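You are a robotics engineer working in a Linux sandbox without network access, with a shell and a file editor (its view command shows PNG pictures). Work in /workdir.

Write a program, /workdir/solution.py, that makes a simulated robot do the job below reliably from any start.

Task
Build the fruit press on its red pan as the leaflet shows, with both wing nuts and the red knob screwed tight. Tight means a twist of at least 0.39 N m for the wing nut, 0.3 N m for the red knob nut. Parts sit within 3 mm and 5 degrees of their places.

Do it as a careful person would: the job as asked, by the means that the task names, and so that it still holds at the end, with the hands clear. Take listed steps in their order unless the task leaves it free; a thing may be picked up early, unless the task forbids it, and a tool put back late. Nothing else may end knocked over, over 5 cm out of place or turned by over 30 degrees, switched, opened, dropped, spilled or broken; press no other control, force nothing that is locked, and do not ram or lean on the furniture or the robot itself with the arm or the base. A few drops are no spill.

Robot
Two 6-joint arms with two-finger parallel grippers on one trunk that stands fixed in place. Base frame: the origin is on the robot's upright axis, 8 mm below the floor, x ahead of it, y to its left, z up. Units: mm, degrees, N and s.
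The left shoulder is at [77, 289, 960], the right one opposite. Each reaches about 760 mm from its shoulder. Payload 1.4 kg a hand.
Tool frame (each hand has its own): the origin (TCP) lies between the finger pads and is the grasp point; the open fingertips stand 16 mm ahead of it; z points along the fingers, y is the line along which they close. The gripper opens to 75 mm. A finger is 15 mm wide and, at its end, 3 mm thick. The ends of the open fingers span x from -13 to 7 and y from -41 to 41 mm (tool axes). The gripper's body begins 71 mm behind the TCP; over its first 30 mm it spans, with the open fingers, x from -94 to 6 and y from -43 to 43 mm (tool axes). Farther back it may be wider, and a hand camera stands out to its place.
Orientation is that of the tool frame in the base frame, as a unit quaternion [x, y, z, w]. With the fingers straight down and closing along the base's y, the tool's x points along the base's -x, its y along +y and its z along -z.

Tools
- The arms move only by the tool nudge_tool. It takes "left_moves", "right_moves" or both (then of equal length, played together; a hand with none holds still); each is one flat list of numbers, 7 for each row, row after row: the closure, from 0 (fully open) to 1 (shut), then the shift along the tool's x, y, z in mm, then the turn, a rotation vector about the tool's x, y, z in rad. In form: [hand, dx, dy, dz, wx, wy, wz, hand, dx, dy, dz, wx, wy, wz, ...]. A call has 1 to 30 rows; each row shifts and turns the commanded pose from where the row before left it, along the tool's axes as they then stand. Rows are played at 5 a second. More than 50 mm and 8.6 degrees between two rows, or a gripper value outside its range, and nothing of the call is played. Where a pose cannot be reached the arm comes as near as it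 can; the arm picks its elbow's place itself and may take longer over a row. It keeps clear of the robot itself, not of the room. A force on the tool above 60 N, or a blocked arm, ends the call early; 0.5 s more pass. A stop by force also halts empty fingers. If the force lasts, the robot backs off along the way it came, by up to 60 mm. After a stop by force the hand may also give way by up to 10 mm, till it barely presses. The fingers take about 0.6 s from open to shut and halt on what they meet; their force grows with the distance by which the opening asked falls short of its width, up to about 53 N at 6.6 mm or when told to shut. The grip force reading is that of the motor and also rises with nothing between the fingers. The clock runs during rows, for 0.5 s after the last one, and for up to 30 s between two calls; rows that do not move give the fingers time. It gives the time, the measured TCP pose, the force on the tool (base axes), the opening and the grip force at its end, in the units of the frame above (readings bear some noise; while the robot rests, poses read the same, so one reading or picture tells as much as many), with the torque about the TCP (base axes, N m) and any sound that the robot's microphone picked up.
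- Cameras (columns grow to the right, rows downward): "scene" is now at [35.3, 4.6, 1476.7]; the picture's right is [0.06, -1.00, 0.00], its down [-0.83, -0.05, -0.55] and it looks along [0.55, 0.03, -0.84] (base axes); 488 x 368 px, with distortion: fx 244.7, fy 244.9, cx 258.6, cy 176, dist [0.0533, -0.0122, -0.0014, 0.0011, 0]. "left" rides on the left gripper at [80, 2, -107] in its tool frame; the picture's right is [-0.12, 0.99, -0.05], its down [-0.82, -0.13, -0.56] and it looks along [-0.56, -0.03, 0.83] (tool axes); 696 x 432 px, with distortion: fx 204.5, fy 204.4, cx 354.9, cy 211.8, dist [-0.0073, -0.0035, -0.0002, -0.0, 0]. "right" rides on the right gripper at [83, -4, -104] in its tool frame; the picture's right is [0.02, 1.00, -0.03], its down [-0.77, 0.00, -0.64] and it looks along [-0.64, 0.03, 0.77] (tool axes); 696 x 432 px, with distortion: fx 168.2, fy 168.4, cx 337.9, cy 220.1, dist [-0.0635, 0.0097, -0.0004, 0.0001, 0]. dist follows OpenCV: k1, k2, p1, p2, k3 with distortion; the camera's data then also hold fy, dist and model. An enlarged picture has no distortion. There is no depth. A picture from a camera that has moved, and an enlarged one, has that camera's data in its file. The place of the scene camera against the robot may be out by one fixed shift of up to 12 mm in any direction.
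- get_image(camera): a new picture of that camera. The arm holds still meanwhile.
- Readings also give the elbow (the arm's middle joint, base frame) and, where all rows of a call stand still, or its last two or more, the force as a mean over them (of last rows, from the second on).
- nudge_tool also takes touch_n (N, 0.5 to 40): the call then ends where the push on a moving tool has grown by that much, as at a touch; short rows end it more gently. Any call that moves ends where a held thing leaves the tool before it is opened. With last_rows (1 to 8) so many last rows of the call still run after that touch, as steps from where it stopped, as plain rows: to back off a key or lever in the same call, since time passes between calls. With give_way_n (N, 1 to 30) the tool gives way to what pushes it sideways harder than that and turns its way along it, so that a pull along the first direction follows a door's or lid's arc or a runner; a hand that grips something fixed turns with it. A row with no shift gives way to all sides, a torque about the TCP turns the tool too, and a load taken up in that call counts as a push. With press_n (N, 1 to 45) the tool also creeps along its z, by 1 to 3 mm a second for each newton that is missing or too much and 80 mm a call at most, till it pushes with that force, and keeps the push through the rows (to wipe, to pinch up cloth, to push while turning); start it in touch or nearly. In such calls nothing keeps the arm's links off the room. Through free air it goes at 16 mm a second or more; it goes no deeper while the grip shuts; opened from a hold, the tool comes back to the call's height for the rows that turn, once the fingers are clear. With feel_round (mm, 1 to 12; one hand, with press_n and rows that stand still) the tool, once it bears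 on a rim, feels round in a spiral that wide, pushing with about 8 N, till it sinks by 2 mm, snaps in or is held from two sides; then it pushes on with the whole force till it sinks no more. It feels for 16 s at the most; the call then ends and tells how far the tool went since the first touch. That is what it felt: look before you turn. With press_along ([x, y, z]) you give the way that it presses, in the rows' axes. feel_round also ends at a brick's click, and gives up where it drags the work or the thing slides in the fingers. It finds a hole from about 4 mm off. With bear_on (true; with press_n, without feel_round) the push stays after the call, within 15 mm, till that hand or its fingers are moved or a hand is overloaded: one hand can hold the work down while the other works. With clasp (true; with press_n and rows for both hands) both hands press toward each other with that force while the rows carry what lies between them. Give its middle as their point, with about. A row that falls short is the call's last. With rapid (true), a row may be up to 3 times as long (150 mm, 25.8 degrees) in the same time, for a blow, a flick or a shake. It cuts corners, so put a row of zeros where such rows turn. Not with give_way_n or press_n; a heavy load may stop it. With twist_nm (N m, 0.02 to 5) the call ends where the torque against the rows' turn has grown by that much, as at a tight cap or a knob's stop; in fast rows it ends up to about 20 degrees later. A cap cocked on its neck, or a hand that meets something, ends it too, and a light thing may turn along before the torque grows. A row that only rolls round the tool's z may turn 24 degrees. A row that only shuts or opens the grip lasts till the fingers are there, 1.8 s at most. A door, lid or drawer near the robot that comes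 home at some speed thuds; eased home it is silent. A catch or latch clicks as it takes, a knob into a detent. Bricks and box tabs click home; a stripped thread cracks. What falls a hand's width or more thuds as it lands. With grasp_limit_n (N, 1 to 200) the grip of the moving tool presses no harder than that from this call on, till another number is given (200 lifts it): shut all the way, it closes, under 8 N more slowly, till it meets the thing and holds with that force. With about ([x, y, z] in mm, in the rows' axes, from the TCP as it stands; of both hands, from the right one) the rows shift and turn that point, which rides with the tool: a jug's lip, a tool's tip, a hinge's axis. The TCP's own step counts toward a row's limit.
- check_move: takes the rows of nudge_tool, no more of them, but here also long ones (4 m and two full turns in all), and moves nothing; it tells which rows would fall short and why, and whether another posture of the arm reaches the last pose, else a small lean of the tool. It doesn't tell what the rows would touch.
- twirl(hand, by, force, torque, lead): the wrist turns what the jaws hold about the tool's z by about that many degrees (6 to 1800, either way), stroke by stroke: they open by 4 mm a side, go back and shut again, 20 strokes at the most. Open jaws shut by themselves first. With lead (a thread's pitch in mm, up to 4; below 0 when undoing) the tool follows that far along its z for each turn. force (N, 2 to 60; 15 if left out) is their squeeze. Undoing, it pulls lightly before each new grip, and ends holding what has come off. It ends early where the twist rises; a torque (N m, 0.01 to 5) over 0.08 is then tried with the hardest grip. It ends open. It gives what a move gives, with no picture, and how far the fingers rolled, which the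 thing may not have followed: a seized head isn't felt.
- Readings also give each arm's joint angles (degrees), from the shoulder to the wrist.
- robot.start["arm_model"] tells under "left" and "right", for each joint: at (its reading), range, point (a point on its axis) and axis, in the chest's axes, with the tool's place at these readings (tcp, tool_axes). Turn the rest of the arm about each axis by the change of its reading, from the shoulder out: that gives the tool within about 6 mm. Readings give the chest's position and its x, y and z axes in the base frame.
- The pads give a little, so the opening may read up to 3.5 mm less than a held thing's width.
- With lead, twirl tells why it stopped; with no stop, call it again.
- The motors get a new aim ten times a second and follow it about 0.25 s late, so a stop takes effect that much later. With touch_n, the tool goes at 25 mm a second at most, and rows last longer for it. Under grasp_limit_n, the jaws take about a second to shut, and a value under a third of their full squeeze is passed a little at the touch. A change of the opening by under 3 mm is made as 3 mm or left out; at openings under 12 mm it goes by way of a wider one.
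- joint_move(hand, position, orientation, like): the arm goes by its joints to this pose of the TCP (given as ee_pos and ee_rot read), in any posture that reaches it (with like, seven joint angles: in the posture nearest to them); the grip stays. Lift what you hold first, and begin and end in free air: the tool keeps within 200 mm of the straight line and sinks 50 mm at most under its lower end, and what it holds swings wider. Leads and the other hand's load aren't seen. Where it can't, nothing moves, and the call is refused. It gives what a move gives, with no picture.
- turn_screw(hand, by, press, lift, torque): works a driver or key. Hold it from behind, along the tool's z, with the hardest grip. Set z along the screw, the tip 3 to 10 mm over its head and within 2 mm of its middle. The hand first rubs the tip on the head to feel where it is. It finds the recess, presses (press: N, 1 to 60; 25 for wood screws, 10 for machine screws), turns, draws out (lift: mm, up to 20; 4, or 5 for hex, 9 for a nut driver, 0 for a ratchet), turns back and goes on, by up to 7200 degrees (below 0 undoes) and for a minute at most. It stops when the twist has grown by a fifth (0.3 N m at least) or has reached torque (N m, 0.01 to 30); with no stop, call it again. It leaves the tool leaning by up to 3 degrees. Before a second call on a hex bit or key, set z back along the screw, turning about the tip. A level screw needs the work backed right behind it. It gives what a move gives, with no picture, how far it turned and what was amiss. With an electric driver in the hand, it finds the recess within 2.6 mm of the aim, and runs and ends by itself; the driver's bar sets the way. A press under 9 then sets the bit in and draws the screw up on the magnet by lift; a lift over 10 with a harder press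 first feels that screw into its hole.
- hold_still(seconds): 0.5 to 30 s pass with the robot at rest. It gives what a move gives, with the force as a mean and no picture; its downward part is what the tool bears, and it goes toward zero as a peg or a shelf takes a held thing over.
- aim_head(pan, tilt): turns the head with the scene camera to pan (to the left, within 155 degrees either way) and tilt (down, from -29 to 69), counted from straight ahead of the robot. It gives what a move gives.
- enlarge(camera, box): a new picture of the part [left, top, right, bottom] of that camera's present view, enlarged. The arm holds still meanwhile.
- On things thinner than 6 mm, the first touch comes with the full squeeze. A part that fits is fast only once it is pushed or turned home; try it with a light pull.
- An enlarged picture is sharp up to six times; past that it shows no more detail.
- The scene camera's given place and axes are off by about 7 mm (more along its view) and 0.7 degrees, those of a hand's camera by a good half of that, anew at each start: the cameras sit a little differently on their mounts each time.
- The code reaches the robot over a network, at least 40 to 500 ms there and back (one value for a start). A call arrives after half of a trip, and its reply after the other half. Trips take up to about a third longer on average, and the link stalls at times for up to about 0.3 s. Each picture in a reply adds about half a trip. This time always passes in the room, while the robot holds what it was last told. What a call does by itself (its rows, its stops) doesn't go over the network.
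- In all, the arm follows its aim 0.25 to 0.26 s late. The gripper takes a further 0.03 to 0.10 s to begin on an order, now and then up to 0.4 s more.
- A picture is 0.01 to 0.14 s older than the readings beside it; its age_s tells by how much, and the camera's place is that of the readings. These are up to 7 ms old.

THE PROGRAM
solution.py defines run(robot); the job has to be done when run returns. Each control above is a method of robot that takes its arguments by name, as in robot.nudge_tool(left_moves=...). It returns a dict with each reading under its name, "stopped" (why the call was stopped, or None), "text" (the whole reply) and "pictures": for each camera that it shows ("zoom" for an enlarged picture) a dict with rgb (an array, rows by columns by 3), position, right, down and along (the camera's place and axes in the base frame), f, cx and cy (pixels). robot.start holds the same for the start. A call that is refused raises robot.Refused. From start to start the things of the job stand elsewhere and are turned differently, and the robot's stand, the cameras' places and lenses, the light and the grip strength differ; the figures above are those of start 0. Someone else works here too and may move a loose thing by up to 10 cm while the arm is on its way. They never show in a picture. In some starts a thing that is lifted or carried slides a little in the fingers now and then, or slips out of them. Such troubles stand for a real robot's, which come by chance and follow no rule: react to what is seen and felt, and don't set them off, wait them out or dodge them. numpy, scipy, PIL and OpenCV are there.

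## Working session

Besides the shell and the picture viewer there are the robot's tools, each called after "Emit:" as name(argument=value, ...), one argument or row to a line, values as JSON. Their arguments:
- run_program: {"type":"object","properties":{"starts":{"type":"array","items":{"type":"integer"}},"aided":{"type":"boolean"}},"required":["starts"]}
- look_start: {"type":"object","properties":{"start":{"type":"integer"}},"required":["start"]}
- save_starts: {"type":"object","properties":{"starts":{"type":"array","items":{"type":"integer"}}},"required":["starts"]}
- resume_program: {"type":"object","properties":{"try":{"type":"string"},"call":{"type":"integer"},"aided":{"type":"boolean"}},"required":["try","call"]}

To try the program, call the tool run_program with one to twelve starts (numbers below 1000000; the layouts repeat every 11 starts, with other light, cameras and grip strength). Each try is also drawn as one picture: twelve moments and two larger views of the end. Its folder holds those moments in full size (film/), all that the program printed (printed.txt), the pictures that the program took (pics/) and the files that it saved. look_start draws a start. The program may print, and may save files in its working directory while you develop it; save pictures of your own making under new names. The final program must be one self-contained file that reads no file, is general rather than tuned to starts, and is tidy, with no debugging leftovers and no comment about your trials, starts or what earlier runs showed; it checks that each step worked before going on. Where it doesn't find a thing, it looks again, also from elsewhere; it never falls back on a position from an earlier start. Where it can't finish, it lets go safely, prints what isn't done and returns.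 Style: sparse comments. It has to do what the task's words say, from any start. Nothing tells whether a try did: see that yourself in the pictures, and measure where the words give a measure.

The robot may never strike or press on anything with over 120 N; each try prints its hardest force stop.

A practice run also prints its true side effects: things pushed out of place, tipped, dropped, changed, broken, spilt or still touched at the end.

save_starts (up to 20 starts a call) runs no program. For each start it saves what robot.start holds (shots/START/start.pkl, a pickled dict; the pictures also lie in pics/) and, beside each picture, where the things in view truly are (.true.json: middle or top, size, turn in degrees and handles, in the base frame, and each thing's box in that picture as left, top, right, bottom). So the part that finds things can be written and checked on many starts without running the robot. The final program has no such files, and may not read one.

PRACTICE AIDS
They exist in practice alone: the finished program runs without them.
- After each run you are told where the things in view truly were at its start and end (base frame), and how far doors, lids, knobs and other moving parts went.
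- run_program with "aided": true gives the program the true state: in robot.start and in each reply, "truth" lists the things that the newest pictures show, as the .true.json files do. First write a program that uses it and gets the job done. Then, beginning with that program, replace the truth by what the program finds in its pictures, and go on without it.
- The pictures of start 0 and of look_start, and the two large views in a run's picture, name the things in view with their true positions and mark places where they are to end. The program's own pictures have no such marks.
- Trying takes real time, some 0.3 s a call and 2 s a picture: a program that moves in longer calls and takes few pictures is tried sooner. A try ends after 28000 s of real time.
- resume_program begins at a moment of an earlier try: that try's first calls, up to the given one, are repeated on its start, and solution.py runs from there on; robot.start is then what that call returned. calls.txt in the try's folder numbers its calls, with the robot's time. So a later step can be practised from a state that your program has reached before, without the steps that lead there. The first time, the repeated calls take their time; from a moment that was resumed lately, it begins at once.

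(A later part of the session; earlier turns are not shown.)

```bash
cd /workdir && cat src/survey.py dev/hook.py dev/look.py dev/ed.py tmp/t8.py tmp/t11.py
```

```text
COUNTS = {"ring": 1, "hoop": 1, "plate": 1, "beam": 1, "handle": 1, "knob": 1, "nut": 2, "stave": 8,
          "long sleeve": 2, "short sleeve": 2}
ALIKE = [["ring", "hoop"], ["plate"], ["beam"], ["handle"], ["knob"], ["nut"], ["stave"], ["long sleeve", "short sleeve"]]
BENCH = np.array([[150, -640], [870, 620]])
LEVEL = np.array([8, 8, 2, 0.004, 0.004, 0.3])
PLINTH = Shape(10)
PLINTH.solid(oblong(-300, 0, -425, 425, -60), oblong(-300, 0, -425, 425, 0))
PLINTH.lines(*[np.array([[0, y, 0], [0, y, -60]]) for y in (-400, 400)])


def turns(kind, step):
    """Yaws that tell a part's attitudes apart."""
    return np.arange(0, 2 * np.pi / SYMMETRY[kind] - 1e-6, np.radians(step)) if kind in SYMMETRY else [0.0]


def best_views(views, point, radius, number):
    """The views that show the place around the point best, from different sides."""
    probes = point + np.vstack([polygon(radius, 15, 8), polygon(radius / 2, 40, 4)])
    worth = []
    for view in views:
        uv, depth = view.project(probes)
        seen = view.inside(uv) & (depth > 30)
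        for other, at in view.blocks:
            if seen.any():
                seen &= ~other.hides(apply(inv(at), probes), apply(inv(at), view.eye), 0)
        worth.append(seen.mean() ** 2 * min(1.5, view.f / np.linalg.norm(view.eye - point)))
    worth, ways, chosen = np.array(worth), unit([view.eye - point for view in views]), []
    while len(chosen) < number and worth.max() > 0.06:
        k = worth.argmax()
        chosen.append(views[k])
        worth *= np.clip(np.linalg.norm(ways - ways[k], axis=1) / 0.5, 0, 1)
    return chosen


class Thing:
    def __init__(self, kind, shape, place):
        self.kind, self.shape, self.pose = kind, shape, place
        self.seat = None

    @property
    def at(self):
        return self.pose[:3, 3]

    def corners(self):
        return apply(self.pose, self.shape.corners)


class World:
    """The parts, and the table that they stand on."""

    def __init__(self):
        self.things, self.shapes, self.size, self.table = [], dict(SHAPES), 1.0, 742.0
        self.clutter, self.flats, self.plinth = np.zeros((0, 3)), np.zeros((0, 3)), pose([154, 0, 857])

    @property
    def pan(self):
        return self.things[0]

    def of(self, kind):
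        return [thing for thing in self.things if thing.kind == kind]

    def blocks(self, *but):
        return [(thing.shape, thing.pose) for thing in self.things if thing not in but]

    def built(self):
        return [thing for thing in self.things if thing is self.pan or thing.seat]

    def press(self):
        """The pan and what has been put on it, as one shape in the pan's frame."""
        shape = Shape()
        for thing in self.built():
            shape.add(thing.shape, inv(self.pan.pose) @ thing.pose)
        return shape

    def move_press(self, place):
        change = place @ inv(self.pan.pose)
        for thing in self.built():
            thing.pose = change @ thing.pose

    def resize(self, size):
        self.size = size
        self.shapes = {kind: shape.scaled(size) for kind, shape in SHAPES.items()}
        for thing in self.things:
            thing.shape = self.shapes[thing.kind]

    def rest(self, kind):
        """Heights above the table at which a part may stand."""
        return {"pan": [PAN_FLOOR * self.size], "beam": [12.2 * self.size]}.get(kind, [TRAY, 0.0])

    def overlaps(self, kind, place):
        core = self.shapes[kind].core
        return any(np.mean(thing.shape.distance(apply(inv(thing.pose) @ place, core)) < 1) > 0.05
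                   for thing in self.things if np.linalg.norm(thing.at - place[:3, 3]) < 250)

    def proposals(self, kind, views, area, heights, number):
        """Likely places of a part within the area, the best first."""
        shape, found = self.shapes[kind], []
        radius = np.linalg.norm(shape.corners[:, :2], axis=1).max()
        cell = 4.0 if kind == "pan" else 3.0 if radius > 80 else 2.0
        counts = np.ceil((area[1] - area[0]) / (90 * cell)).astype(int)
        tile = (area[1] - area[0]) / counts
        for index in np.ndindex(*counts):
            middle = np.r_[area[0] + tile * (np.array(index) + 0.5), self.table]
            own = best_views(views, middle, 0.4 * tile.max(), 2 if radius > 40 else 4)
            places = [upright(middle + UP * z, yaw) for z in heights
                      for yaw in turns(kind, min(12, np.degrees(1.8 * cell / radius)))]
            if own:
                scores = scan(shape, places, own, cell, int(tile.max() / 2 / cell) + 2, most=60)
                found += peaks(scores, places, cell, number)
        free = (place for _, place in sorted(found, key=lambda f: -f[0]) if not self.overlaps(kind, place))
        return list(itertools.islice(free, number))

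    def pin_down(self, kind, place, views, but=None):
        """Fits a part that stands near the place."""
        shape = self.shapes[kind]
        blocks = [block for block in self.blocks(but) if np.linalg.norm(block[1][:3, 3] - place[:3, 3]) < 250]
        views = best_views(views, place[:3, 3], 0.6 * np.abs(shape.corners[:, :2]).max(), 6)
        if not views:
            return Fit(place, 0.0, 0.0, 1.0)
        radius = np.linalg.norm(shape.corners[:, :2], axis=1).max()
        yaws = yaw_of(place) + (np.arange(-2, 3) * 2 / radius if kind in SYMMETRY else np.zeros(1))
        places = [upright([*place[:2, 3], self.table + z], yaw) for z in self.rest(kind) for yaw in yaws]
        start = peaks(scan(shape, places, views[:4], 1.3, 6, blocks=blocks), places, 1.3, 1)[0][1]
        return refine(shape, start, views, LEVEL, blocks, (2, 1.2, 0.7))

    def find(self, kinds, views, area, least, spare=5):
        """Adds the missing parts of these kinds, as far as the views show them."""
        missing = lambda kind: COUNTS[kind] - len(self.of(kind))
        fits = [(kind, self.pin_down(kind, place, views)) for kind in kinds if missing(kind)
                for place in self.proposals(kind, views, area, [np.mean(self.rest(kind))], 2 * missing(kind) + spare)]
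        while fits := [(kind, fit) for kind, fit in fits if missing(kind) and not self.overlaps(kind, fit.pose)]:
            kind, best = max(fits, key=lambda f: merit(f[1]))
            if merit(best) < least:
                return
            thing = Thing(kind, self.shapes[kind], best.pose)
            thing.fit = best
            self.things.append(thing)
            fits = [(kind, self.pin_down(kind, fit.pose, views) if np.linalg.norm(fit.pose[:3, 3] - thing.at) < 70 else fit)
                    for kind, fit in fits if not self.overlaps(kind, fit.pose)]
            thing.rest = max((merit(f) for k, f in fits if k == thing.kind), default=0)

    def find_plinth(self, views):
        """The front edge of the robot's own stand, which may overhang the table."""
        axes = np.eye(3)[::2]
        place = peaks(scan(PLINTH, [self.plinth], views, 3, 7, axes), [self.plinth], 3, 1, axes)[0][1]
        self.plinth = refine(PLINTH, place, views, [5, 0.01, 5, 0.01, 0.0001, 0.01], widths=(3, 2)).pose

    def find_pan(self, scene, views):
        """The pan gives the table's height and the size of all parts."""
        best = None
        for place in self.proposals("pan", [scene], BENCH, [5, 17, 35], 3):
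            fit = refine(SHAPES["pan"], place, [scene], [10, 10, 30, 0.01, 0.01, 0.2], widths=(6, 4, 2.5, 1.5))
            best = fit if best is None or fit.quality > best.quality else best
        own = best_views(views, best.pose[:3, 3], 70, 10)
        trials = [(size, pose(scene.eye + size * (best.pose[:3, 3] - scene.eye), best.pose[:3, :3]))
                  for size in np.arange(0.91, 1.11, 0.005)]
        size, place = max(trials, key=lambda t: scan(SHAPES["pan"].scaled(t[0]), [t[1]], own, 3.0).item())
        for widths in (3, 2), (1.2, 0.7):
            fit = refine(SHAPES["pan"].scaled(size), place, own, [5, 5, 5, 0.02, 0.02, 0.05, 0.02], widths=widths)
            size, place = size * fit.size, fit.pose
        if fit.quality < 0.25:
            raise Trouble("the pan is not in sight")
        self.resize(size)
        self.things.append(Thing("pan", self.shapes["pan"], place))
        self.things[0].fit = fit
        self.things[0].rest = 0
        self.table = place[2, 3] - PAN_FLOOR * size

    def level(self, views):
        """Refits what has been found, and gives the change of frame that makes the table level."""
        rows, wanted, weights, sizes = [], [], [], []
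        for thing in self.things:
            radius = np.abs(thing.shape.corners).max()
            own = best_views(views, thing.at, 0.6 * radius, 10)
            fit = refine(thing.shape, thing.pose, own, [3, 3, 5, 0.02, 0.02, 0.05, 0.01], self.blocks(thing), (2, 1.2, 0.7))
            thing.pose = fit.pose
            if radius > 90:
                sizes.append(fit.size)
            normal = fit.pose[:3, 2]
            rows += [[1, *(thing.at[:2] - [450, 0])], [0, 1, 0], [0, 0, 1]]
            wanted += [thing.at[2] - self.rest(thing.kind)[0], -normal[0], -normal[1]]
            weights += [1 / 0.6, radius / 0.6, radius / 0.6]
        rows, wanted, weights = np.array(rows), np.array(wanted), np.array(weights)
        trust = weights
        for _ in range(8):
            plane = np.linalg.lstsq(rows * trust[:, None], wanted * trust, rcond=None)[0]
            trust = weights / np.hypot(1, weights * (rows @ plane - wanted))
        self.resid = (rows @ plane - wanted) * weights, sizes
        self.resize(self.size * np.median(sizes))
        self.table = plane[0]
        pivot = pose([450, 0, plane[0]])
        change = nudged(pivot, np.array([0, 0, 0, -plane[2], plane[1], 0])) @ inv(pivot)
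        for thing in self.things:
            thing.pose = upright(apply(change, thing.at), yaw_of(change @ thing.pose))
        for view in views:
            view.rebase(change)
        self.clutter, self.plinth = apply(change, self.clutter), change @ self.plinth
        return change

    def tidy(self):
        """Keeps those points of the clutter that belong to something else that stands on the table."""
        points = self.clutter[(self.clutter[:, 2] > self.table + 16) & (self.clutter[:, 0] > 250)]
        for thing in self.things:
            points = points[thing.shape.distance(apply(inv(thing.pose), points)) > 20]
        self.clutter = points[(norm(points[:, None] - points) < 45).sum(axis=1) >= 4]

    def find_flats(self, scene):
        """Bare patches of table or tray among the parts."""
        grid = np.moveaxis(np.mgrid[BENCH[0, 0]:BENCH[1, 0], BENCH[0, 1]:BENCH[1, 1]], 0, -1)
        uv = scene.project(np.dstack([grid, np.full(grid.shape[:2], self.table + 2)]))[0]
        plan = cv2.remap(scene.rgb, uv.astype(np.float32), None, cv2.INTER_LINEAR)
        plan = cv2.GaussianBlur(np.log(plan.astype(np.float32) + 20), (0, 0), 1.5)
        rough = np.hypot(*[norm(slope) for slope in np.gradient(plan, axis=(0, 1))]) > 0.045
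        among = np.zeros(rough.shape, np.uint8)
        outline = cv2.convexHull(np.int32([thing.at[1::-1] - BENCH[0, ::-1] for thing in self.things]))
        cv2.fillConvexPoly(among, outline, 1)
        cv2.fillConvexPoly(among, cv2.convexHull(np.int32(self.pan.corners()[:, 1::-1] - BENCH[0, ::-1])), 0)
        flat = (ndimage.distance_transform_edt(scene.inside(uv) & ~rough) > 21) & (among > 0) & (grid % 6 == 0).all(axis=2)
        green = plan[..., 1] - plan[..., 0]
        tray = green[tuple(np.int32(self.of("hoop")[0].at[:2] - BENCH[0]))]
        on_tray = green[flat] > (tray + np.percentile(green[flat], 20)) / 2
        self.flats = np.vstack([np.c_[grid[flat], self.table + TRAY * on_tray], self.of("plate")[0].at])


def merit(fit):
    return fit.quality * fit.seen / (fit.seen + 0.5)
import pickle, time, traceback, os
np.set_printoptions(precision=1, suppress=True, linewidth=220)
LOG = open('log.txt', 'w', buffering=1); T0 = time.time()
class Spy:
    def __init__(s, robot, n=0): s._r, s.start, s.Refused, s.n, s.t, s.truth = robot, robot.start, robot.Refused, n, 0, None
    def __getattr__(s, name):
        def call(**k):
            r = getattr(s._r, name)(**k); s.n += 1; s.t = r.get('time_s', s.t); s.last = r
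            if r.get('truth'): s.truth = r['truth']
            extra = [l for l in r['text'].split('\n') if not l.startswith(('time_s', 'left_', 'right_', 'chest', 'head pan', 'left joints', 'right joints', 'truth'))]
            if name not in ('enlarge', 'get_image') and (r.get('stopped') or extra): log('  !!', name, r.get('stopped'), str(extra)[:300])
            return r
        return call
SPY = None
def log(*a): print(f'{SPY.n:4d} {SPY.t:5.0f} {time.time()-T0:5.0f}', *a, file=LOG)
def pg(a, b):
    g = gap(a, b); return f'{g[:3]}{np.degrees(g[3:])}'
def after(cls, name, fn):
    old = getattr(cls, name)
    def new(s, *a, **k):
        r = old(s, *a, **k); fn(s, r, *a); return r
    setattr(cls, name, new)
def vd(v): return dict(jpg=cv2.imencode('.jpg', v.rgb, [1, 93])[1], f=v.f, centre=v.centre, pose=v.pose)
def state(job):
    w, rig = job.world, job.rig; m = job.move
    return dict(n=SPY.n, scene=rig.scene, lens=rig.lens, arms={h: {k: v for k, v in a.__dict__.items() if k not in ('rig', 'palm')} for h, a in rig.arms.items()},
        world={k: getattr(w, k) for k in ('size', 'table', 'clutter', 'flats', 'plinth')}, things=[(t.kind, t.pose, t.seat and tuple(t.seat)) for t in w.things], grip=job.grip, spot=job.spot,
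        move=m and (m.cost, m.arm.hand, w.things.index(m.thing), tuple(m.grasp), *m[4:]))
def save(job, tag=''):
    pickle.dump(state(job), open(f'state{SPY.n}.pkl', 'wb')); log('STATE', SPY.n, tag)
def restore(robot, S):
    job = Job.__new__(Job); rig = job.rig = Rig.__new__(Rig); w = job.world = World(); rig.robot, rig.scene, rig.lens, rig.arms, rig.reply = robot, S['scene'], S['lens'], {}, None
    for h, d in S['arms'].items():
        a = rig.arms[h] = Arm.__new__(Arm); a.__dict__.update(d); a.rig = rig; a.palm = palm_shape(a.mount[:3, 3])
    w.__dict__.update(S['world']); w.resize(w.size)
    for k, p, s in S['things']:
        t = Thing(k, w.shapes[k], p); w.things.append(t)
        t.seat = s and min((x for g in seats(w.size) for x in g if x.kind == k), key=lambda x: norm(x.place[:3, 3] - s[1][:3, 3]))
    m = S['move']; job.move = m and Move(m[0], rig.arms[m[1]], w.things[m[2]], Grasp(*m[3]), *m[4:]); job.grip = S['grip']; job.spot = S.get('spot'); job.eyes = Eyes(rig, w)
    return job
JOB = None; VIEWS = []
def keep(tag, thing, fit):
    pickle.dump(dict(views=[vd(v) for v in VIEWS], state=state(JOB), thing=JOB.world.things.index(thing), fit=tuple(fit), truth=SPY.truth), open(f'look{SPY.n}_{tag}.pkl', 'wb'))
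def qual(fit): return f'q{fit.quality:.2f} s{fit.seen:.1f}'
def _look(s, r, *a): VIEWS[:] = r
after(Eyes, 'look', _look)
after(Eyes, 'survey', lambda s, r: log('survey size %.3f' % s.world.size, len(s.world.things), ' '.join(f'{t.kind[:3]}{merit(t.fit):.2f}' for t in s.world.things if hasattr(t, 'fit'))))
after(Eyes, 'anchor', lambda s, r, v: log('    anchor', qual(r), pg(r.pose, s.world.pan.pose)))
after(World, 'move_press', lambda s, r, p: log('    PRESS MOVED', p[:3, 3], np.degrees(yaw_of(p)).round(1)))
after(Eyes, 'in_hand', lambda s, r, a, t, v: (log('    in_hand', qual(r), pg(inv(a.tool()) @ r.pose, inv(a.tool()) @ t.pose)), keep('hand', t, r)))
after(Eyes, 'standing', lambda s, r, t, *a: (log('    standing', qual(r), pg(r.pose, t.pose)), keep('stand', t, r)))
after(Eyes, 'seated', lambda s, r, t, p: (log('  SEATED', t.kind, qual(r), pg(inv(s.world.pan.pose) @ r.pose, p)), keep('seat', t, r)))
after(Planner, 'next_move', lambda s, r, *a: log('MOVE', r[0].thing.kind, r[0].thing.at, r[0].arm.hand, 'direct' if r[1] else 'STAGE', f'cost {r[0].cost:.1f} tilt {np.degrees(np.arcsin(-r[0].grasp.tool[2,0])):.0f} w {r[0].grasp.width:.1f} short {r[0].short:.1f}'))
after(Job, 'pick', lambda s, r, m: log('    gripped', m.arm.width, m.arm.miss(), m.arm.force))
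after(Job, 'aim', lambda s, r, *a: log('    aimed', s.move.arm.miss(), s.move.arm.force))
after(Job, 'sink', lambda s, r, h, *a: log(f'    sink {h:.1f}', s.move.arm.miss(), s.move.arm.force, s.move.arm.width))
after(Arm, 'shake', lambda s, r, *a: log('    SHAKEN'))
def begin(robot, resume=None):
    global SPY, JOB
    S = resume and pickle.load(open(resume, 'rb'))
    SPY = Spy(robot, S['n'] if S else 0)
    JOB = restore(SPY, S) if S else Job(SPY)
    return JOB
import os; os.environ['OPENBLAS_NUM_THREADS']='1'
import sys; sys.path.insert(0,'/workdir/dev')
from util import *
import lib
_src=open('/workdir/dev/hook.py').read()
exec(_src[_src.index('def restore'):_src.index('JOB = None')]); exec(_src[_src.index('def pg'):_src.index('def after')])
def getlook(path):
    D=pickle.load(open(path,'rb')); job=restore(None,D['state']); rig,w=job.rig,job.world
    blocks=[(PLINTH,w.plinth)]+[b for a in rig.arms.values() for b in a.blocks()]
    views=[]
    for d in D['views']:
        v=View(cv2.imdecode(d['jpg'],1),d['f'],d['centre'],d['pose']); v.blocks=blocks; v.name=min(['scene','left','right'],key=lambda n:norm(rig.camera(n)[:3,3]-v.eye)); views.append(v)
    return D,job,views,w.things[D['thing']],Fit(*D['fit'])
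def draw(path,size=640):
    D,job,views,t,fit=getlook(path); t.pose=fit.pose
    return [label(overlay(v,job.world.blocks(),v.blocks,size=size),v.name+' '+pg(v.pose,job.rig.camera(v.name))) for v in views]
if __name__=='__main__':
    ims=[i for p in sys.argv[2:] for i in draw(f'/workdir/runs/{sys.argv[1]}/look{p}.pkl',int(os.environ.get('SZ',620)))]
    sheet(ims,int(os.environ.get('COLS',3)))
def sub(f,a,b):
    f=f if '/' in f else f'/workdir/src/{f}.py'
    s=open(f).read(); assert s.count(a)==1,(f,a,s.count(a)); open(f,'w').write(s.replace(a,b))
def cut(f,a,b,new):
    """replace from marker a up to (not including) marker b"""
    f=f if '/' in f else f'/workdir/src/{f}.py'
    s=open(f).read(); assert s.count(a)==1,(f,a,s.count(a)); i=s.index(a); j=s.index(b,i+1) if b else len(s); open(f,'w').write(s[:i]+new+s[j:])
def run(robot):
    job=begin(robot)
    try:
        job.eyes.survey(); save(job)
        for group in seats(job.world.size)[:7]:
            P=Planner(job.rig,job.world,group[0].kind)
            for seat in P.order(group):
                job.fill(P,seat); save(job)
    except Exception as e:
        log(traceback.format_exc()); print(repr(e)); save(job)
def snap(job,tag,p,r=35):
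    vs=job.eyes.look(p+np.vstack([polygon(r,-r,4),polygon(r,r,4)]),['left'])
    for i,v in enumerate(vs): cv2.imwrite(f'{tag}_{i}.jpg',v.rgb[...,::-1])
    log([(t['centre'],t['yaw']) for t in SPY.truth if t['name'] in('press pan','wing nut')])
def run(robot):
    job=begin(robot,'/workdir/runs/019_start4/state540.pkl'); w=job.world; robot=SPY; arm=job.move.arm
    try:
        job.eyes.anchor(job.eyes.look(w.pan.corners())); top=job.target()[:3,3]
        def turn(a):
            g=arm.goal; ax=pose(top); f=lambda s: ax@upright([0,0,0],np.radians(a)*s)@inv(ax)@g
            arm.goal=f(1); arm.run(arm.rows(lambda s: arm.joints_for(f(s)),turn=.14),3); log('turn',a,pg(arm.goal,arm.tool()),arm.force,arm.torque*100,arm.width)
            return -np.degrees(gap(arm.goal,arm.tool())[5])
        arm.glide(pose([1.5,-1,-6])@arm.goal); top=top+0; done=False
        for j in range(6):
            turn(180); arm.glide(raised(arm.goal,-.4)); arm.open_to(0,3); log('closed',arm.width); a=0; lag=0
            while a<180:
                d=min(180-a,10 if lag<1 else 4); a+=d; lag=turn(-d)
                if lag>1: snap(job,f'e{j}_{a}',top)
                if lag>14 or (lag>1 and (done:=done+1)>22): done=99; break
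            arm.glide(arm.tool()) if done==99 else None
            arm.open_to(55,3); save(job)
            if done==99: break
        snap(job,'f',top)
    except Exception as e:
        log(traceback.format_exc()); print(repr(e))
```

```bash
cd /workdir && ls runs/016_start4 | head -30; ls runs/016_start4/film; cat runs/016_start4/log.txt | cut -c1-170 | tail -75; cat runs/020_start4/log.txt | cut -c1-200 | tail -50
```

```text
calls.txt
film
film.png
log.txt
look108_hand.pkl
look117_seat.pkl
look121_stand.pkl
look129_hand.pkl
look138_seat.pkl
look143_stand.pkl
look151_hand.pkl
look160_seat.pkl
look164_stand.pkl
look171_hand.pkl
look181_seat.pkl
look185_stand.pkl
look192_hand.pkl
look201_seat.pkl
look205_stand.pkl
look212_hand.pkl
look223_seat.pkl
look227_stand.pkl
look236_hand.pkl
look240_hand.pkl
look251_seat.pkl
look255_stand.pkl
look262_hand.pkl
look272_stand.pkl
look279_hand.pkl
look290_seat.pkl
00_0s.png
01_32s.png
02_74s.png
03_100s.png
04_166s.png
05_213s.png
06_300s.png
07_374s.png
08_466s.png
09_578s.png
10_798s.png
11_887s.png
 313   621   788 MOVE long sleeve [ 383.7 -259.5  746.2] left direct cost 2.3 tilt 60 w 17.8 short 0.0
 320   640   800     standing q0.64 s1.2 [-0.7  0.4 -0.4][-0.1 -0.1 -2.5]
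 325   651   806     gripped 17.3 [-0.8  0.6 -0.5] [ 0.6  0.5 -0.8]
 329   656   815     anchor q0.52 s1.1 [-0.5 -0.4  0. ][ 0.  -0.  -0.1]
 329   656   815     in_hand q0.64 s1.9 [-1.   1.5  1.3][-0.2 -0.4  0.2]
 330   660   818     aimed [ 0.3 -0.3  1.6] [ 0.4  0.9 -0.7]
 331   663   820     sink 145.9 [-0.4 -0.2 -0. ] [ 0.2  0.4 -0.8] 17.0
 332   665   823     sink 109.1 [0.  0.3 0.4] [-0.2 -0.5 -0.5] 17.0
 333   667   826     sink 72.2 [0.2 0.  0.4] [-0.2  0.7  0.3] 17.0
 334   670   829     sink 35.4 [-0.1 -0.3 -0.2] [ 0.   0.5 -0.2] 17.0
 335   672   833     sink -1.5 [-0.4  0.3 -1.7] [-0.9  1.2  1. ] 17.0
 340   676   839     anchor q0.55 s2.1 [ 0.  -0.4  0. ][ 0.  -0.  -0.2]
 340   676   839   SEATED long sleeve q0.71 s1.4 [-0.1  0.3  0.6][ 0.5 -0.5  0. ]
 340   676   839 STATE 340 
 340   676   840 MOVE hoop [434.8 201.8 746.6] left direct cost 2.9 tilt 30 w 2.7 short 21.2
 344   684   845     standing q0.57 s1.5 [ 0.5 -0.   0.5][-0.  -0.1 -0.4]
 350   697   852     gripped 2.2 [1.1 0.7 0.3] [ 0.7  0.4 -1. ]
 354   702   860     anchor q0.57 s1.6 [-0.2 -0.5  0. ][ 0.  -0.  -0.1]
 354   702   861     in_hand q0.61 s2.1 [0.6 0.4 0.9][ 0.3  0.2 -0.3]
 355   706   863     aimed [-0.4 -0.2 -0.2] [-0.2 -0.5 -0.7]
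 356   708   865     sink 84.7 [-0.2  0.5  0.7] [ 0.2 -0.6 -1. ] 2.2
 357   711   868     sink 53.0 [ 0.7 -0.1  2.3] [-0.5  0.  -0.6] 2.2
 358   713   870     sink 21.2 [0.3 1.1 0.9] [ 0.7 -0.1 -0.3] 2.2
 363   716   878     anchor q0.49 s1.9 [-0.1 -0.6  0. ][ 0.  -0.  -0.2]
 363   716   878   SEATED hoop q0.65 s1.6 [-0.   0.6  0.8][-0.  -0.3  0.2]
 363   716   878 STATE 363 
 363   716   879 MOVE plate [ 290.1 -308.1  747.5] right direct cost 0.2 tilt 23 w 20.7 short 0.0
 369   730   887     standing q0.75 s1.9 [ 1.  -0.3 -0.4][ 0.2 -0.4 -3.2]
 372   737   891     gripped 19.7 [-1.1  0.1  0.6] [0.2 0.  0.5]
 376   742   900     anchor q0.49 s1.8 [ 0.  -0.5  0. ][ 0.  -0.  -0.1]
 376   742   901     in_hand q0.74 s2.3 [ 0.7 -0.5  0.7][ 0.2  0.8 -0.1]
 379   750   908     aimed [0.2 0.6 2.2] [ 2.1  1.2 -1.1]
 381   758   924     SHAKEN
 381   758   924     sink 87.4 [ 1.4 -0.2 -0.9] [ 1.   0.6 -1. ] 19.7
 382   760   926     sink 57.8 [ 1.  -0.4 -0.6] [ 1.3  1.3 -0.6] 19.7
 383   762   928     sink 28.1 [ 1.4 -0.1 -1.3] [ 0.4  0.3 -0.3] 19.7
 384   764   929     sink -1.5 [ 0.4 -0.4 -2.4] [-0.5 -0.6 -0.2] 19.7
 389   768   936     anchor q0.50 s2.5 [-0.  -0.4  0. ][ 0.  -0.  -0.1]
 389   768   936   SEATED plate q0.74 s1.0 [ 1.4 -0.   0. ][-0.3 -0.2 -0. ]
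 389   768   936 STATE 389 
 389   768   937 MOVE short sleeve [ 408.4 -394.3  746.3] right direct cost 1.1 tilt -22 w 17.8 short 0.0
 393   776   943     standing q0.71 s1.8 [-0.1 -0.2  0.1][ 0.1 -0.2 -5.5]
 397   786   949     gripped 17.0 [-0.4  0.4  0. ] [-0.6  1.3  0. ]
 401   791   959     anchor q0.54 s1.0 [-0.  -0.4  0. ][ 0. -0.  0.]
 401   791   959     in_hand q0.80 s1.1 [ 0.7 -0.6  0.5][-0.3  1.1 -0.2]
 404   800   966     aimed [ 0.4 -0.2  0.8] [-0.7  0.5 -1.3]
 405   802   968     sink 68.4 [-0.   0.   0.8] [0.1 0.1 0.6] 17.0
 406   804   971     sink 33.5 [-0.8  0.1 -0.2] [1.3 0.  0.7] 17.0
 407   806   975     sink -1.5 [-1.2  0.6 -2.8] [-0.8  0.5  2. ] 17.0
 412   810   982     anchor q0.55 s1.4 [ 0.3 -0.6  0. ][ 0.  -0.   0.1]
 412   810   982   SEATED short sleeve q0.72 s1.8 [0.5 0.1 1. ][ 0.2 -0.1  0.1]
 412   810   982 STATE 412 
 412   810   983 MOVE short sleeve [ 383.6 -448.8  746.7] right direct cost 2.6 tilt 30 w 17.8 short 0.0
 416   821   990     standing q0.80 s2.0 [-0.5  0.8  0.2][-0.  -0.2 -2.7]
 420   830   996     gripped 16.7 [-0.6  0.6  0.6] [-0.4  0.  -0.2]
 424   836  1005     anchor q0.54 s1.2 [ 0.5 -0.6  0. ][ 0.  -0.  -0.1]
 424   836  1005     in_hand q0.64 s1.3 [-0.   0.7  2.4][ 0.3  1.3 -0.2]
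 425   840  1007     aimed [-0.2 -0.3 -0.4] [3.2 2.7 0.2]
 426   843  1011     sink 68.4 [ 0.1 -0.1 -1. ] [ 0.2  0.9 -1.2] 16.7
 427   845  1014     sink 33.5 [-0.8 -0.1 -1.8] [-0.1  0.6 -0.1] 16.7
 428   847  1019     sink -1.5 [-0.9  0.1 -3.2] [-2.3  0.2  1.2] 16.7
 433   851  1026     anchor q0.57 s1.5 [ 0.3 -0.6  0. ][ 0.  -0.  -0.2]
 433   851  1026   SEATED short sleeve q0.70 s1.8 [-0.  -0.5  1.7][-0.2 -0.2  0. ]
 433   851  1026 STATE 433 
 433   851  1026 MOVE beam [271.1 -77.6 755. ] right direct cost 0.4 tilt 30 w 11.2 short 0.0
 437   858  1031     standing q0.73 s1.5 [ 0.1  0.1 -0.4][0.1 0.2 0.1]
 440   865  1035     gripped 10.5 [-1.  -0.2  0.9] [-0.8 -0.3  1.9]
 444   869  1047     anchor q0.52 s1.4 [ 0.1 -0.7  0. ][ 0.  -0.  -0.1]
 444   869  1047     in_hand q0.60 s2.4 [0.8 0.8 2.1][-0.   0.1  0. ]
 447   878  1059     aimed [-0.4  0.6 -0.2] [ 3.   2.3 -1.7]
 448   880  1061     sink 26.3 [-0.8  0.4  1. ] [ 1.   0.4 -3.2] 10.5
 449   882  1065     sink -1.5 [-0.6  0.3 -3.8] [-0.2  0.7 -1.2] 10.5
 454   886  1077     anchor q0.55 s1.3 [-0.1 -0.4  0. ][0.  0.  0.1]
 454   886  1078   SEATED beam q0.61 s2.4 [-0.1 -0.2  2.4][ 0.3 -0.1  0.3]
 454   886  1078 STATE 454 
 613  1227   715 closed 18.1
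 614  1229   722 turn -10 [-2.4  0.2  2.2][-0.7  0.5 -1.5] [ 0.2 -1.2  1.4] [  9. -39.  18.] 18.1
 615  1229   723 [([447.0, -62.0, 841.0], -89.0)]
 616  1231   730 turn -4 [-1.9  0.7  2.3][-0.6  0.6 -0.9] [2.5 1.6 0. ] [-14.  44.  17.] 18.1
 617  1233   737 turn -10 [-1.9  1.2  2.1][-0.5  0.5 -1.7] [ 1.9  0.9 -0.9] [-10.  16.  34.] 18.1
 618  1233   739 [([446.0, -63.0, 841.0], -89.0)]
 619  1235   746 turn -4 [-2.   1.5  2.2][-0.4  0.5 -2. ] [-0.3 -0.1 -0.1] [ 8. -5. 37.] 18.1
 620  1235   748 [([446.0, -63.0, 841.0], -89.0)]
 621  1238   756 turn -4 [-1.6  1.8  2.2][-0.4  0.5 -2.8] [0.7 0.4 0.2] [ 1. -4. 45.] 18.1
 622  1238   757 [([446.0, -63.0, 841.0], -89.0)]
 623  1240   765 turn -4 [-0.6  2.4  2.3][-0.4  0.5 -3. ] [-0.6 -1.1 -1.7] [  1. -46.  48.] 18.1
 624  1240   766 [([446.0, -62.0, 841.0], -90.0)]
 625  1242   773 turn -4 [0.1 1.7 2.4][-0.2  0.4 -3.2] [-0.8 -1.5 -0.9] [ -1. -44.  56.] 18.1
 626  1242   775 [([447.0, -61.0, 841.0], -91.0)]
 627  1244   781 turn -4 [1.  0.3 2.4][-0.2  0.2 -3.7] [-1.7  0.6 -0.2] [ -4. -48.  50.] 18.1
 628  1244   783 [([450.0, -59.0, 841.0], -94.0)]
 629  1247   790 turn -4 [ 1.3 -1.6  2.4][-0.4  0.1 -3.2] [-1.8  0.3 -0.9] [ -5. -35.  43.] 18.1
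 630  1247   791 [([456.0, -57.0, 841.0], -98.0)]
 631  1249   797 turn -4 [ 2.1 -3.1  2.3][-0.5  0.2 -3.4] [-0.5  0.6 -0.3] [ -9. -38.  44.] 18.1
 632  1249   799 [([460.0, -55.0, 841.0], -101.0)]
 633  1252   805 turn -4 [ 2.2 -4.5  2.3][-0.6  0.3 -3.1] [-0.2  0.1 -0.2] [-18. -35.  32.] 18.1
 634  1252   807 [([466.0, -54.0, 841.0], -105.0)]
 635  1254   813 turn -4 [ 1.8 -5.9  2.4][-0.7  0.3 -3.1] [-1.2  0.8 -0.8] [-16. -33.  34.] 18.1
 636  1254   815 [([472.0, -54.0, 841.0], -109.0)]
 637  1256   822 turn -4 [ 1.9 -6.   2.4][-1.   0.4 -3.7] [-0.6  1.8  0.2] [-28. -41.  40.] 18.1
 638  1256   823 [([476.0, -54.0, 841.0], -111.0)]
 639  1258   830 turn -4 [ 1.7 -7.3  2.4][-0.9  0.5 -3.3] [-1.   2.   0.1] [-30. -35.  31.] 18.1
 640  1258   831 [([483.0, -55.0, 841.0], -116.0)]
 641  1261   838 turn -4 [ 0.8 -7.9  2.4][-1.   0.6 -3.5] [-1.   2.9 -0.4] [-34. -34.  34.] 18.1
 642  1261   839 [([489.0, -56.0, 841.0], -119.0)]
 643  1263   846 turn -4 [ 0.6 -7.1  2.4][-1.   0.8 -3. ] [-0.6  2.9 -0.1] [-29. -24.  30.] 18.1
 644  1263   847 [([495.0, -59.0, 841.0], -123.0)]
 645  1265   854 turn -4 [-0.1 -7.9  2.3][-1.1  0.8 -4. ] [-2.6  2.4 -5.1] [-51. -47.  46.] 18.1
 646  1265   855 [([499.0, -60.0, 841.0], -126.0)]
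 647  1267   862 turn -4 [-1.1 -9.   2.5][-1.2  0.9 -3.6] [-0.2  2.3  1.2] [-38. -29.  34.] 18.1
 648  1267   863 [([506.0, -63.0, 841.0], -130.0)]
 649  1270   870 turn -4 [-1.6 -9.3  2.5][-1.2  1.1 -3.7] [-0.9  2.3 -2.2] [-36. -27.  36.] 18.1
 650  1270   871 [([511.0, -66.0, 841.0], -134.0)]
 651  1272   877 turn -4 [-2.1 -9.4  2.3][-1.2  1.2 -3.2] [-0.5  2.  -0.8] [-32. -15.  35.] 18.1
 652  1272   879 [([517.0, -70.0, 841.0], -138.0)]
 653  1274   885 turn -4 [-2.4 -9.5  2.3][-1.1  1.2 -3.5] [ 0.9  2.7 -2.7] [-45. -16.  34.] 18.1
 654  1274   887 [([522.0, -74.0, 841.0], -142.0)]
 655  1276   893 turn -4 [-2.5 -9.4  2.4][-1.1  1.3 -3.2] [-0.1  2.  -1. ] [-35. -15.  31.] 18.1
 656  1276   894 [([526.0, -79.0, 841.0], -146.0)]
 657  1279   901 turn -4 [-2.9 -8.6  2.4][-1.   1.4 -3.3] [-0.1  1.8 -0.5] [-48. -12.  33.] 18.1
 658  1279   903 [([530.0, -84.0, 841.0], -150.0)]
 659  1281   909 turn -4 [-3.3 -8.8  2.2][-1.   1.5 -3.9] [-0.1  2.6 -1.2] [-26. -14.  44.] 18.4
 660  1281   910 [([534.0, -88.0, 841.0], -153.0)]
 662  1285   918 STATE 662 
 663  1285   919 [([534.0, -88.0, 841.0], -153.0)]
```

View /workdir/start0/pics/000_scene.png

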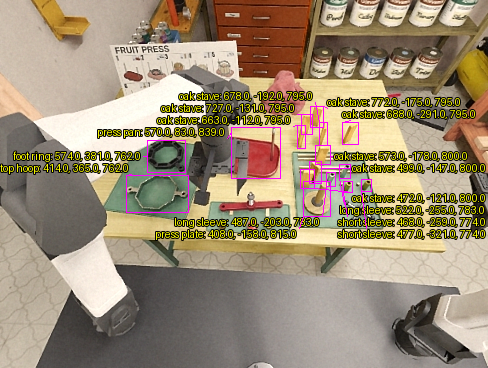

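View /workdir/runs/016_start4/film.png

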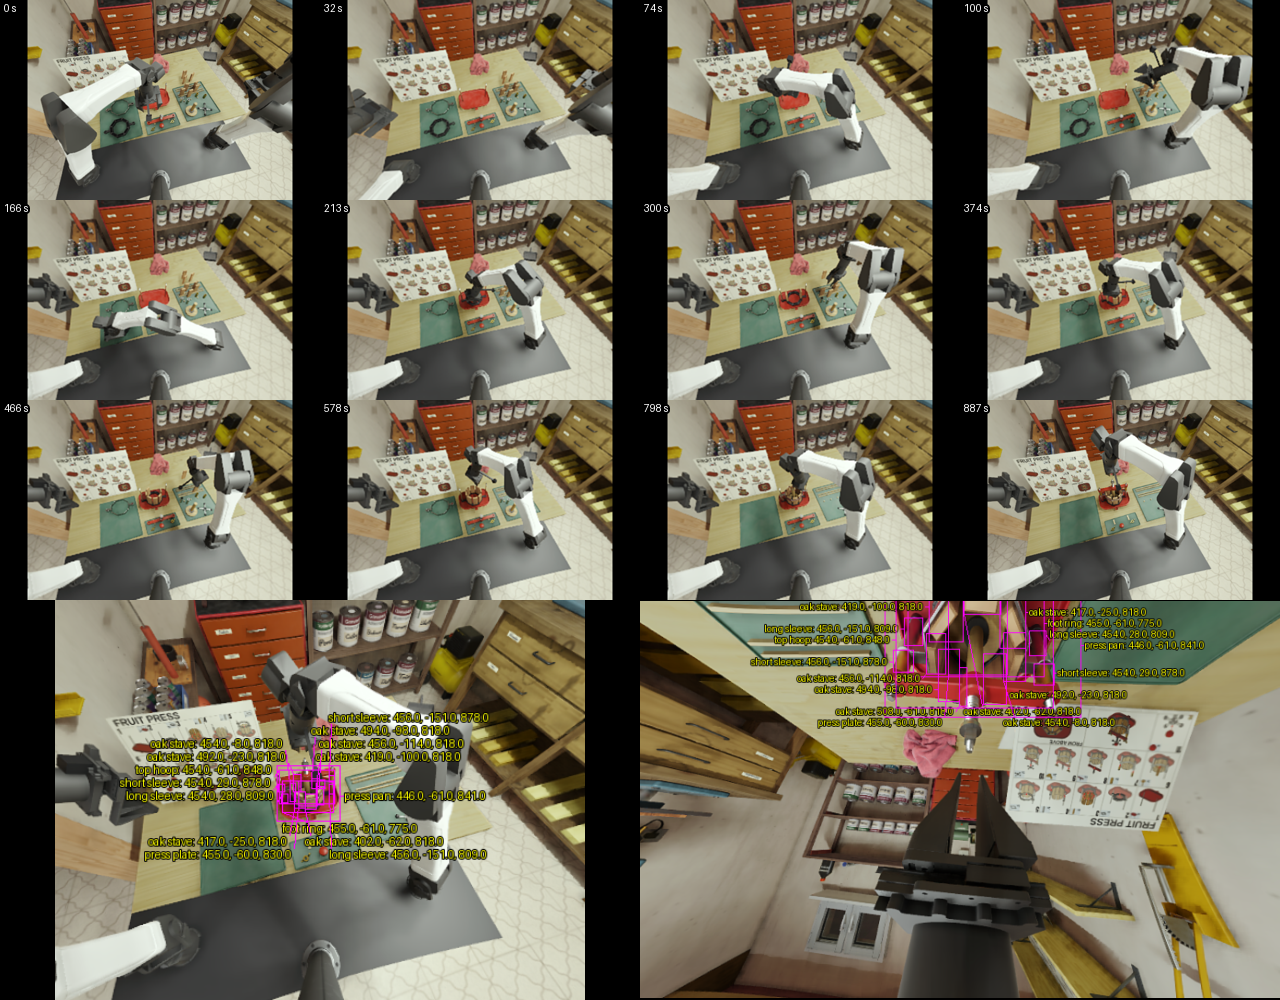

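```bash
cd /workdir && cat dev/util.py dev/tplan.py; cat tmp/t10.py; cat runs/020_start4/printed.txt | tail -20; ls tmp/*.pkl
```

```text
import sys,pickle; sys.path.insert(0,'/workdir/dev')
from lib import *
np.set_printoptions(precision=1,suppress=True,linewidth=200)
def mkview(d): return View(d['rgb'],d['f'],d['centre'],d['pose'],d['valid'])
def bright(im,g=0.7): return np.clip(255*(im/255.)**g,0,255).astype(np.uint8)
def sheet(ims,cols,out='/workdir/tmp/a.png',sc=1):
    ims=[cv2.resize(i,None,fx=sc,fy=sc,interpolation=cv2.INTER_AREA if sc<1 else cv2.INTER_CUBIC) if sc!=1 else i for i in ims]
    H=max(i.shape[0] for i in ims);W=max(i.shape[1] for i in ims)
    m=np.zeros((H*((len(ims)+cols-1)//cols),W*cols,3),np.uint8)
    for j,i in enumerate(ims): m[j//cols*H:j//cols*H+i.shape[0],j%cols*W:j%cols*W+i.shape[1]]=i
    cv2.imwrite(out,m[...,::-1])
def label(im,t): cv2.putText(im,t,(4,16),0,0.5,(0,0,0),3); cv2.putText(im,t,(4,16),0,0.5,(255,255,0),1); return im
def ortho(v,O,ex,ey,xr,yr,ppm,step=10,g=0.7):
    xs=np.arange(xr[0],xr[1],1/ppm); ys=np.arange(yr[1],yr[0],-1/ppm)
    P=np.array(O)+xs[None,:,None]*np.array(ex)+ys[:,None,None]*np.array(ey)
    uv=v.project(P)[0].astype(np.float32); im=bright(cv2.remap(v.rgb,uv[...,0],uv[...,1],cv2.INTER_CUBIC),g); o=im.copy()
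    for x in range(int(np.ceil(xr[0]/step))*step,int(xr[1]),step):
        u=int(round((x-xr[0])*ppm)); cv2.line(o,(u,0),(u,len(ys)),(255,0,255) if x==0 else (0,255,255),1)
    for y in range(int(np.ceil(yr[0]/step))*step,int(yr[1]),step):
        w=int(round((yr[1]-y)*ppm)); cv2.line(o,(0,w),(len(xs),w),(255,0,255) if y==0 else (0,255,255),1)
    im=cv2.addWeighted(im,.68,o,.32,0); k=step*(1 if step*ppm>=30 else 2)
    for x in range(int(np.ceil(xr[0]/k))*k,int(xr[1]),k): cv2.putText(im,str(x),(int((x-xr[0])*ppm)-8,len(ys)-4),0,0.38,(255,255,0),1)
    for y in range(int(np.ceil(yr[0]/k))*k,int(yr[1]),k): cv2.putText(im,str(y),(1,int((yr[1]-y)*ppm)+4),0,0.38,(255,255,0),1)
    return im
def load(s):
    D=pickle.load(open(f'/workdir/runs/009_start{s}/data.pkl','rb')); views=[]
    for d in D['views']:
        v=mkview(d['v']); a=D['state']['arms'][d['h']]; T=v.pose@inv(a['mount']); v.blocks=jaws(T,75)+[(palm_shape([0,0,-300]),T)]; views.append(v)
    return D,mkview(D['scene']),views
def overlay(v,things,blocks=(),crop=None,size=None,col=(0,255,255)):
    im=bright(v.rgb,.8); U=[v.project(visible(s,T,v,[b for b in list(things)+list(blocks) if b[1] is not T])[0])[0] for s,T in things]; uv=np.vstack(U); lo=np.zeros(2,int); k=1
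    if crop and len(uv): lo=np.maximum(uv.min(0)-crop,0).astype(int); hi=(uv.max(0)+crop).astype(int); im=im[lo[1]:hi[1],lo[0]:hi[0]]
    if size: k=size/max(im.shape[:2]); im=cv2.resize(im,None,fx=k,fy=k,interpolation=cv2.INTER_CUBIC if k>1 else cv2.INTER_AREA)
    im=np.ascontiguousarray(im)
    for q in ((uv-lo+.5)*k-.5): cv2.circle(im,tuple((q*16).astype(int)),13,col,-1,cv2.LINE_AA,4)
    return im
def plot(series,H=130,W=1200):
    ims=[]
    for name,ys in series:
        ys=np.atleast_2d(ys); lo,hi=ys.min()-1e-6,ys.max()+1e-6; im=np.full((H,W,3),255,np.uint8); im[-1]=0
        for y,c in zip(ys,[(200,0,0),(0,0,220),(0,150,0),(0,0,0)]):
            P=np.c_[np.linspace(5,W-5,len(y)),(hi-y)/(hi-lo)*(H-10)+5].astype(np.int32); cv2.polylines(im,[P],False,c,1,cv2.LINE_AA)
            for p in P: cv2.circle(im,tuple(map(int,p)),2,c,-1)
        ims.append(label(im,f'{name} {lo:.2f}..{hi:.2f}'))
    sheet(ims,1)
def offline(s):
    D=pickle.load(open(f'/workdir/runs/009_start{s}/data.pkl','rb')); W=pickle.load(open(f'/workdir/tmp/w{s}.pkl','rb'))
    class R: start=D['start']
    rig=Rig(R)
    for h,a in rig.arms.items():
        for k in 'offset','base','mount': setattr(a,k,D['state']['arms'][h][k])
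    rig.scene=D['state']['scene']; rig.rebase(W['change'])
    w=World(); w.resize(W['size']); w.table=W['table']; w.things=[Thing(k,w.shapes[k],p) for k,p in W['things']]
    w.clutter=W['clutter']; w.tidy(); sv=mkview(D['scene']); sv.rebase(W['change']); w.find_flats(sv); w.sv=sv; w.plinth=pose([[154.8,154.1,155.4,147.9,158.3,156.9,154.3,153.2,160.5,163.1,162.6][s],0,857])
    if s==8: w.things=[t for t in w.things if t.at[0]<820]
    return rig,w
import os; os.environ['OPENBLAS_NUM_THREADS']='1'
import sys,time; sys.path.insert(0,'/workdir/dev')
from util import *
for s in map(int,sys.argv[1:]):
    rig,w=offline(s); out=[]; t0=time.time(); at={a:a.true_pose(mirrored(a,PARK)) for a in rig.arms.values()}; home=dict(at); n=0
    for group in seats(w.size):
        kind=group[0].kind; P=Planner(rig,w,kind)
        for seat in P.order(group):
            for i in range(3):
                try: m,direct=P.next_move([t for t in w.of(kind) if not t.seat],seat)
                except Trouble as e: out.append(f'{kind} FAIL'); break
                a=m.arm; out.append(f"{kind[:3] if direct else '>'} {a.hand[0]}{m.cost:.0f} t{np.degrees(np.arccos(-m.grasp.tool[2,2])):.0f}"+(f" d{m.short:.0f}" if m.short>1 else ''))
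                try:
                    n+=len(route(a,Relief(w),at[a],raised(m.source@m.grasp.approach,35),hand_points(a,m.grasp.opening)))
                    at=dict(home); at[a]=raised(m.target@m.grasp.tool,(seat.entry if direct else 20)+8)
                    n+=len(route(a,Relief(w,m.thing),m.source@m.grasp.approach,at[a],np.vstack([hand_points(a,m.grasp.width),apply(inv(m.grasp.tool),m.thing.shape.skin)])))
                except Trouble: out[-1]+=' NOROUTE'
                m.thing.pose=m.target
                if direct: m.thing.seat=seat; break
    print(s,f'{time.time()-t0:.0f}s',n,'|'.join(out),flush=True)
def snap(job,tag,p,r=35):
    vs=job.eyes.look(p+np.vstack([polygon(r,-r,4),polygon(r,r,4)]))
    for i,v in enumerate(vs): cv2.imwrite(f'{tag}_{i}.jpg',v.rgb[...,::-1])
def run(robot):
    job=begin(robot,'/workdir/runs/016_start4/state454.pkl'); w=job.world; robot=SPY
    try:
        seat=min(seats(w.size)[7],key=lambda s:(w.pan.pose@s.place)[1,3])
        P=Planner(job.rig,w,'nut'); P.grasps=[g for g in P.grasps if abs(g.tool[2,0]+np.sin(np.radians(15)))<.01 and g.width<25 and abs(g.tool[0,1])<.01]
        m,direct=P.next_move(w.of('nut'),seat); arm=m.arm
        job.pick(m)
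        yaws=np.radians(np.arange(0,360,5)); mg=arm.margin(job.target(25)@upright([0,0,0],yaws)@job.grip); log(mg.round())
        ok=mg>1; k=[i for i in range(72) if ok[i] and not ok[(i+1)%72]][0]; job.spot=job.spot@upright([0,0,0],yaws[k])
        job.travel(arm,job.target(seat.entry+14)@job.grip); job.sight(); job.aim(seat.entry+6); job.sight(); job.aim(seat.entry+6); save(job)
        top=job.target(seat.entry)[:3,3]
        snap(job,'a',top)
        job.sink(seat.entry-6,3,30)
        def turn(a):
            g=arm.goal; ax=pose(top); f=lambda s: ax@upright([0,0,0],np.radians(a)*s)@inv(ax)@g
            arm.goal=f(1); arm.run(arm.rows(lambda s: arm.joints_for(f(s)),turn=.14)); log('turn',a,pg(arm.goal,arm.tool()),arm.force,arm.torque*100,arm.width)
        for i in range(4): turn(-45)
        save(job); snap(job,'b',top)
        arm.glide(raised(arm.goal,-arm.miss()[2])); arm.open_to(55,3); snap(job,'c',top)
        for j in range(6):
            turn(180); arm.glide(raised(arm.goal,-.75)); arm.open_to(0,3); log('closed',arm.width); turn(-90); turn(-90); arm.open_to(55,3)
            if j%2: snap(job,'d%d'%j,top)
        save(job)
    except Exception as e:
        log(traceback.format_exc()); print(repr(e))
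tmp/cal0.pkl
tmp/w0.pkl
tmp/w1.pkl
tmp/w10.pkl
tmp/w2.pkl
tmp/w3.pkl
tmp/w4.pkl
tmp/w5.pkl
tmp/w6.pkl
tmp/w7.pkl
tmp/w8.pkl
tmp/w9.pkl
```

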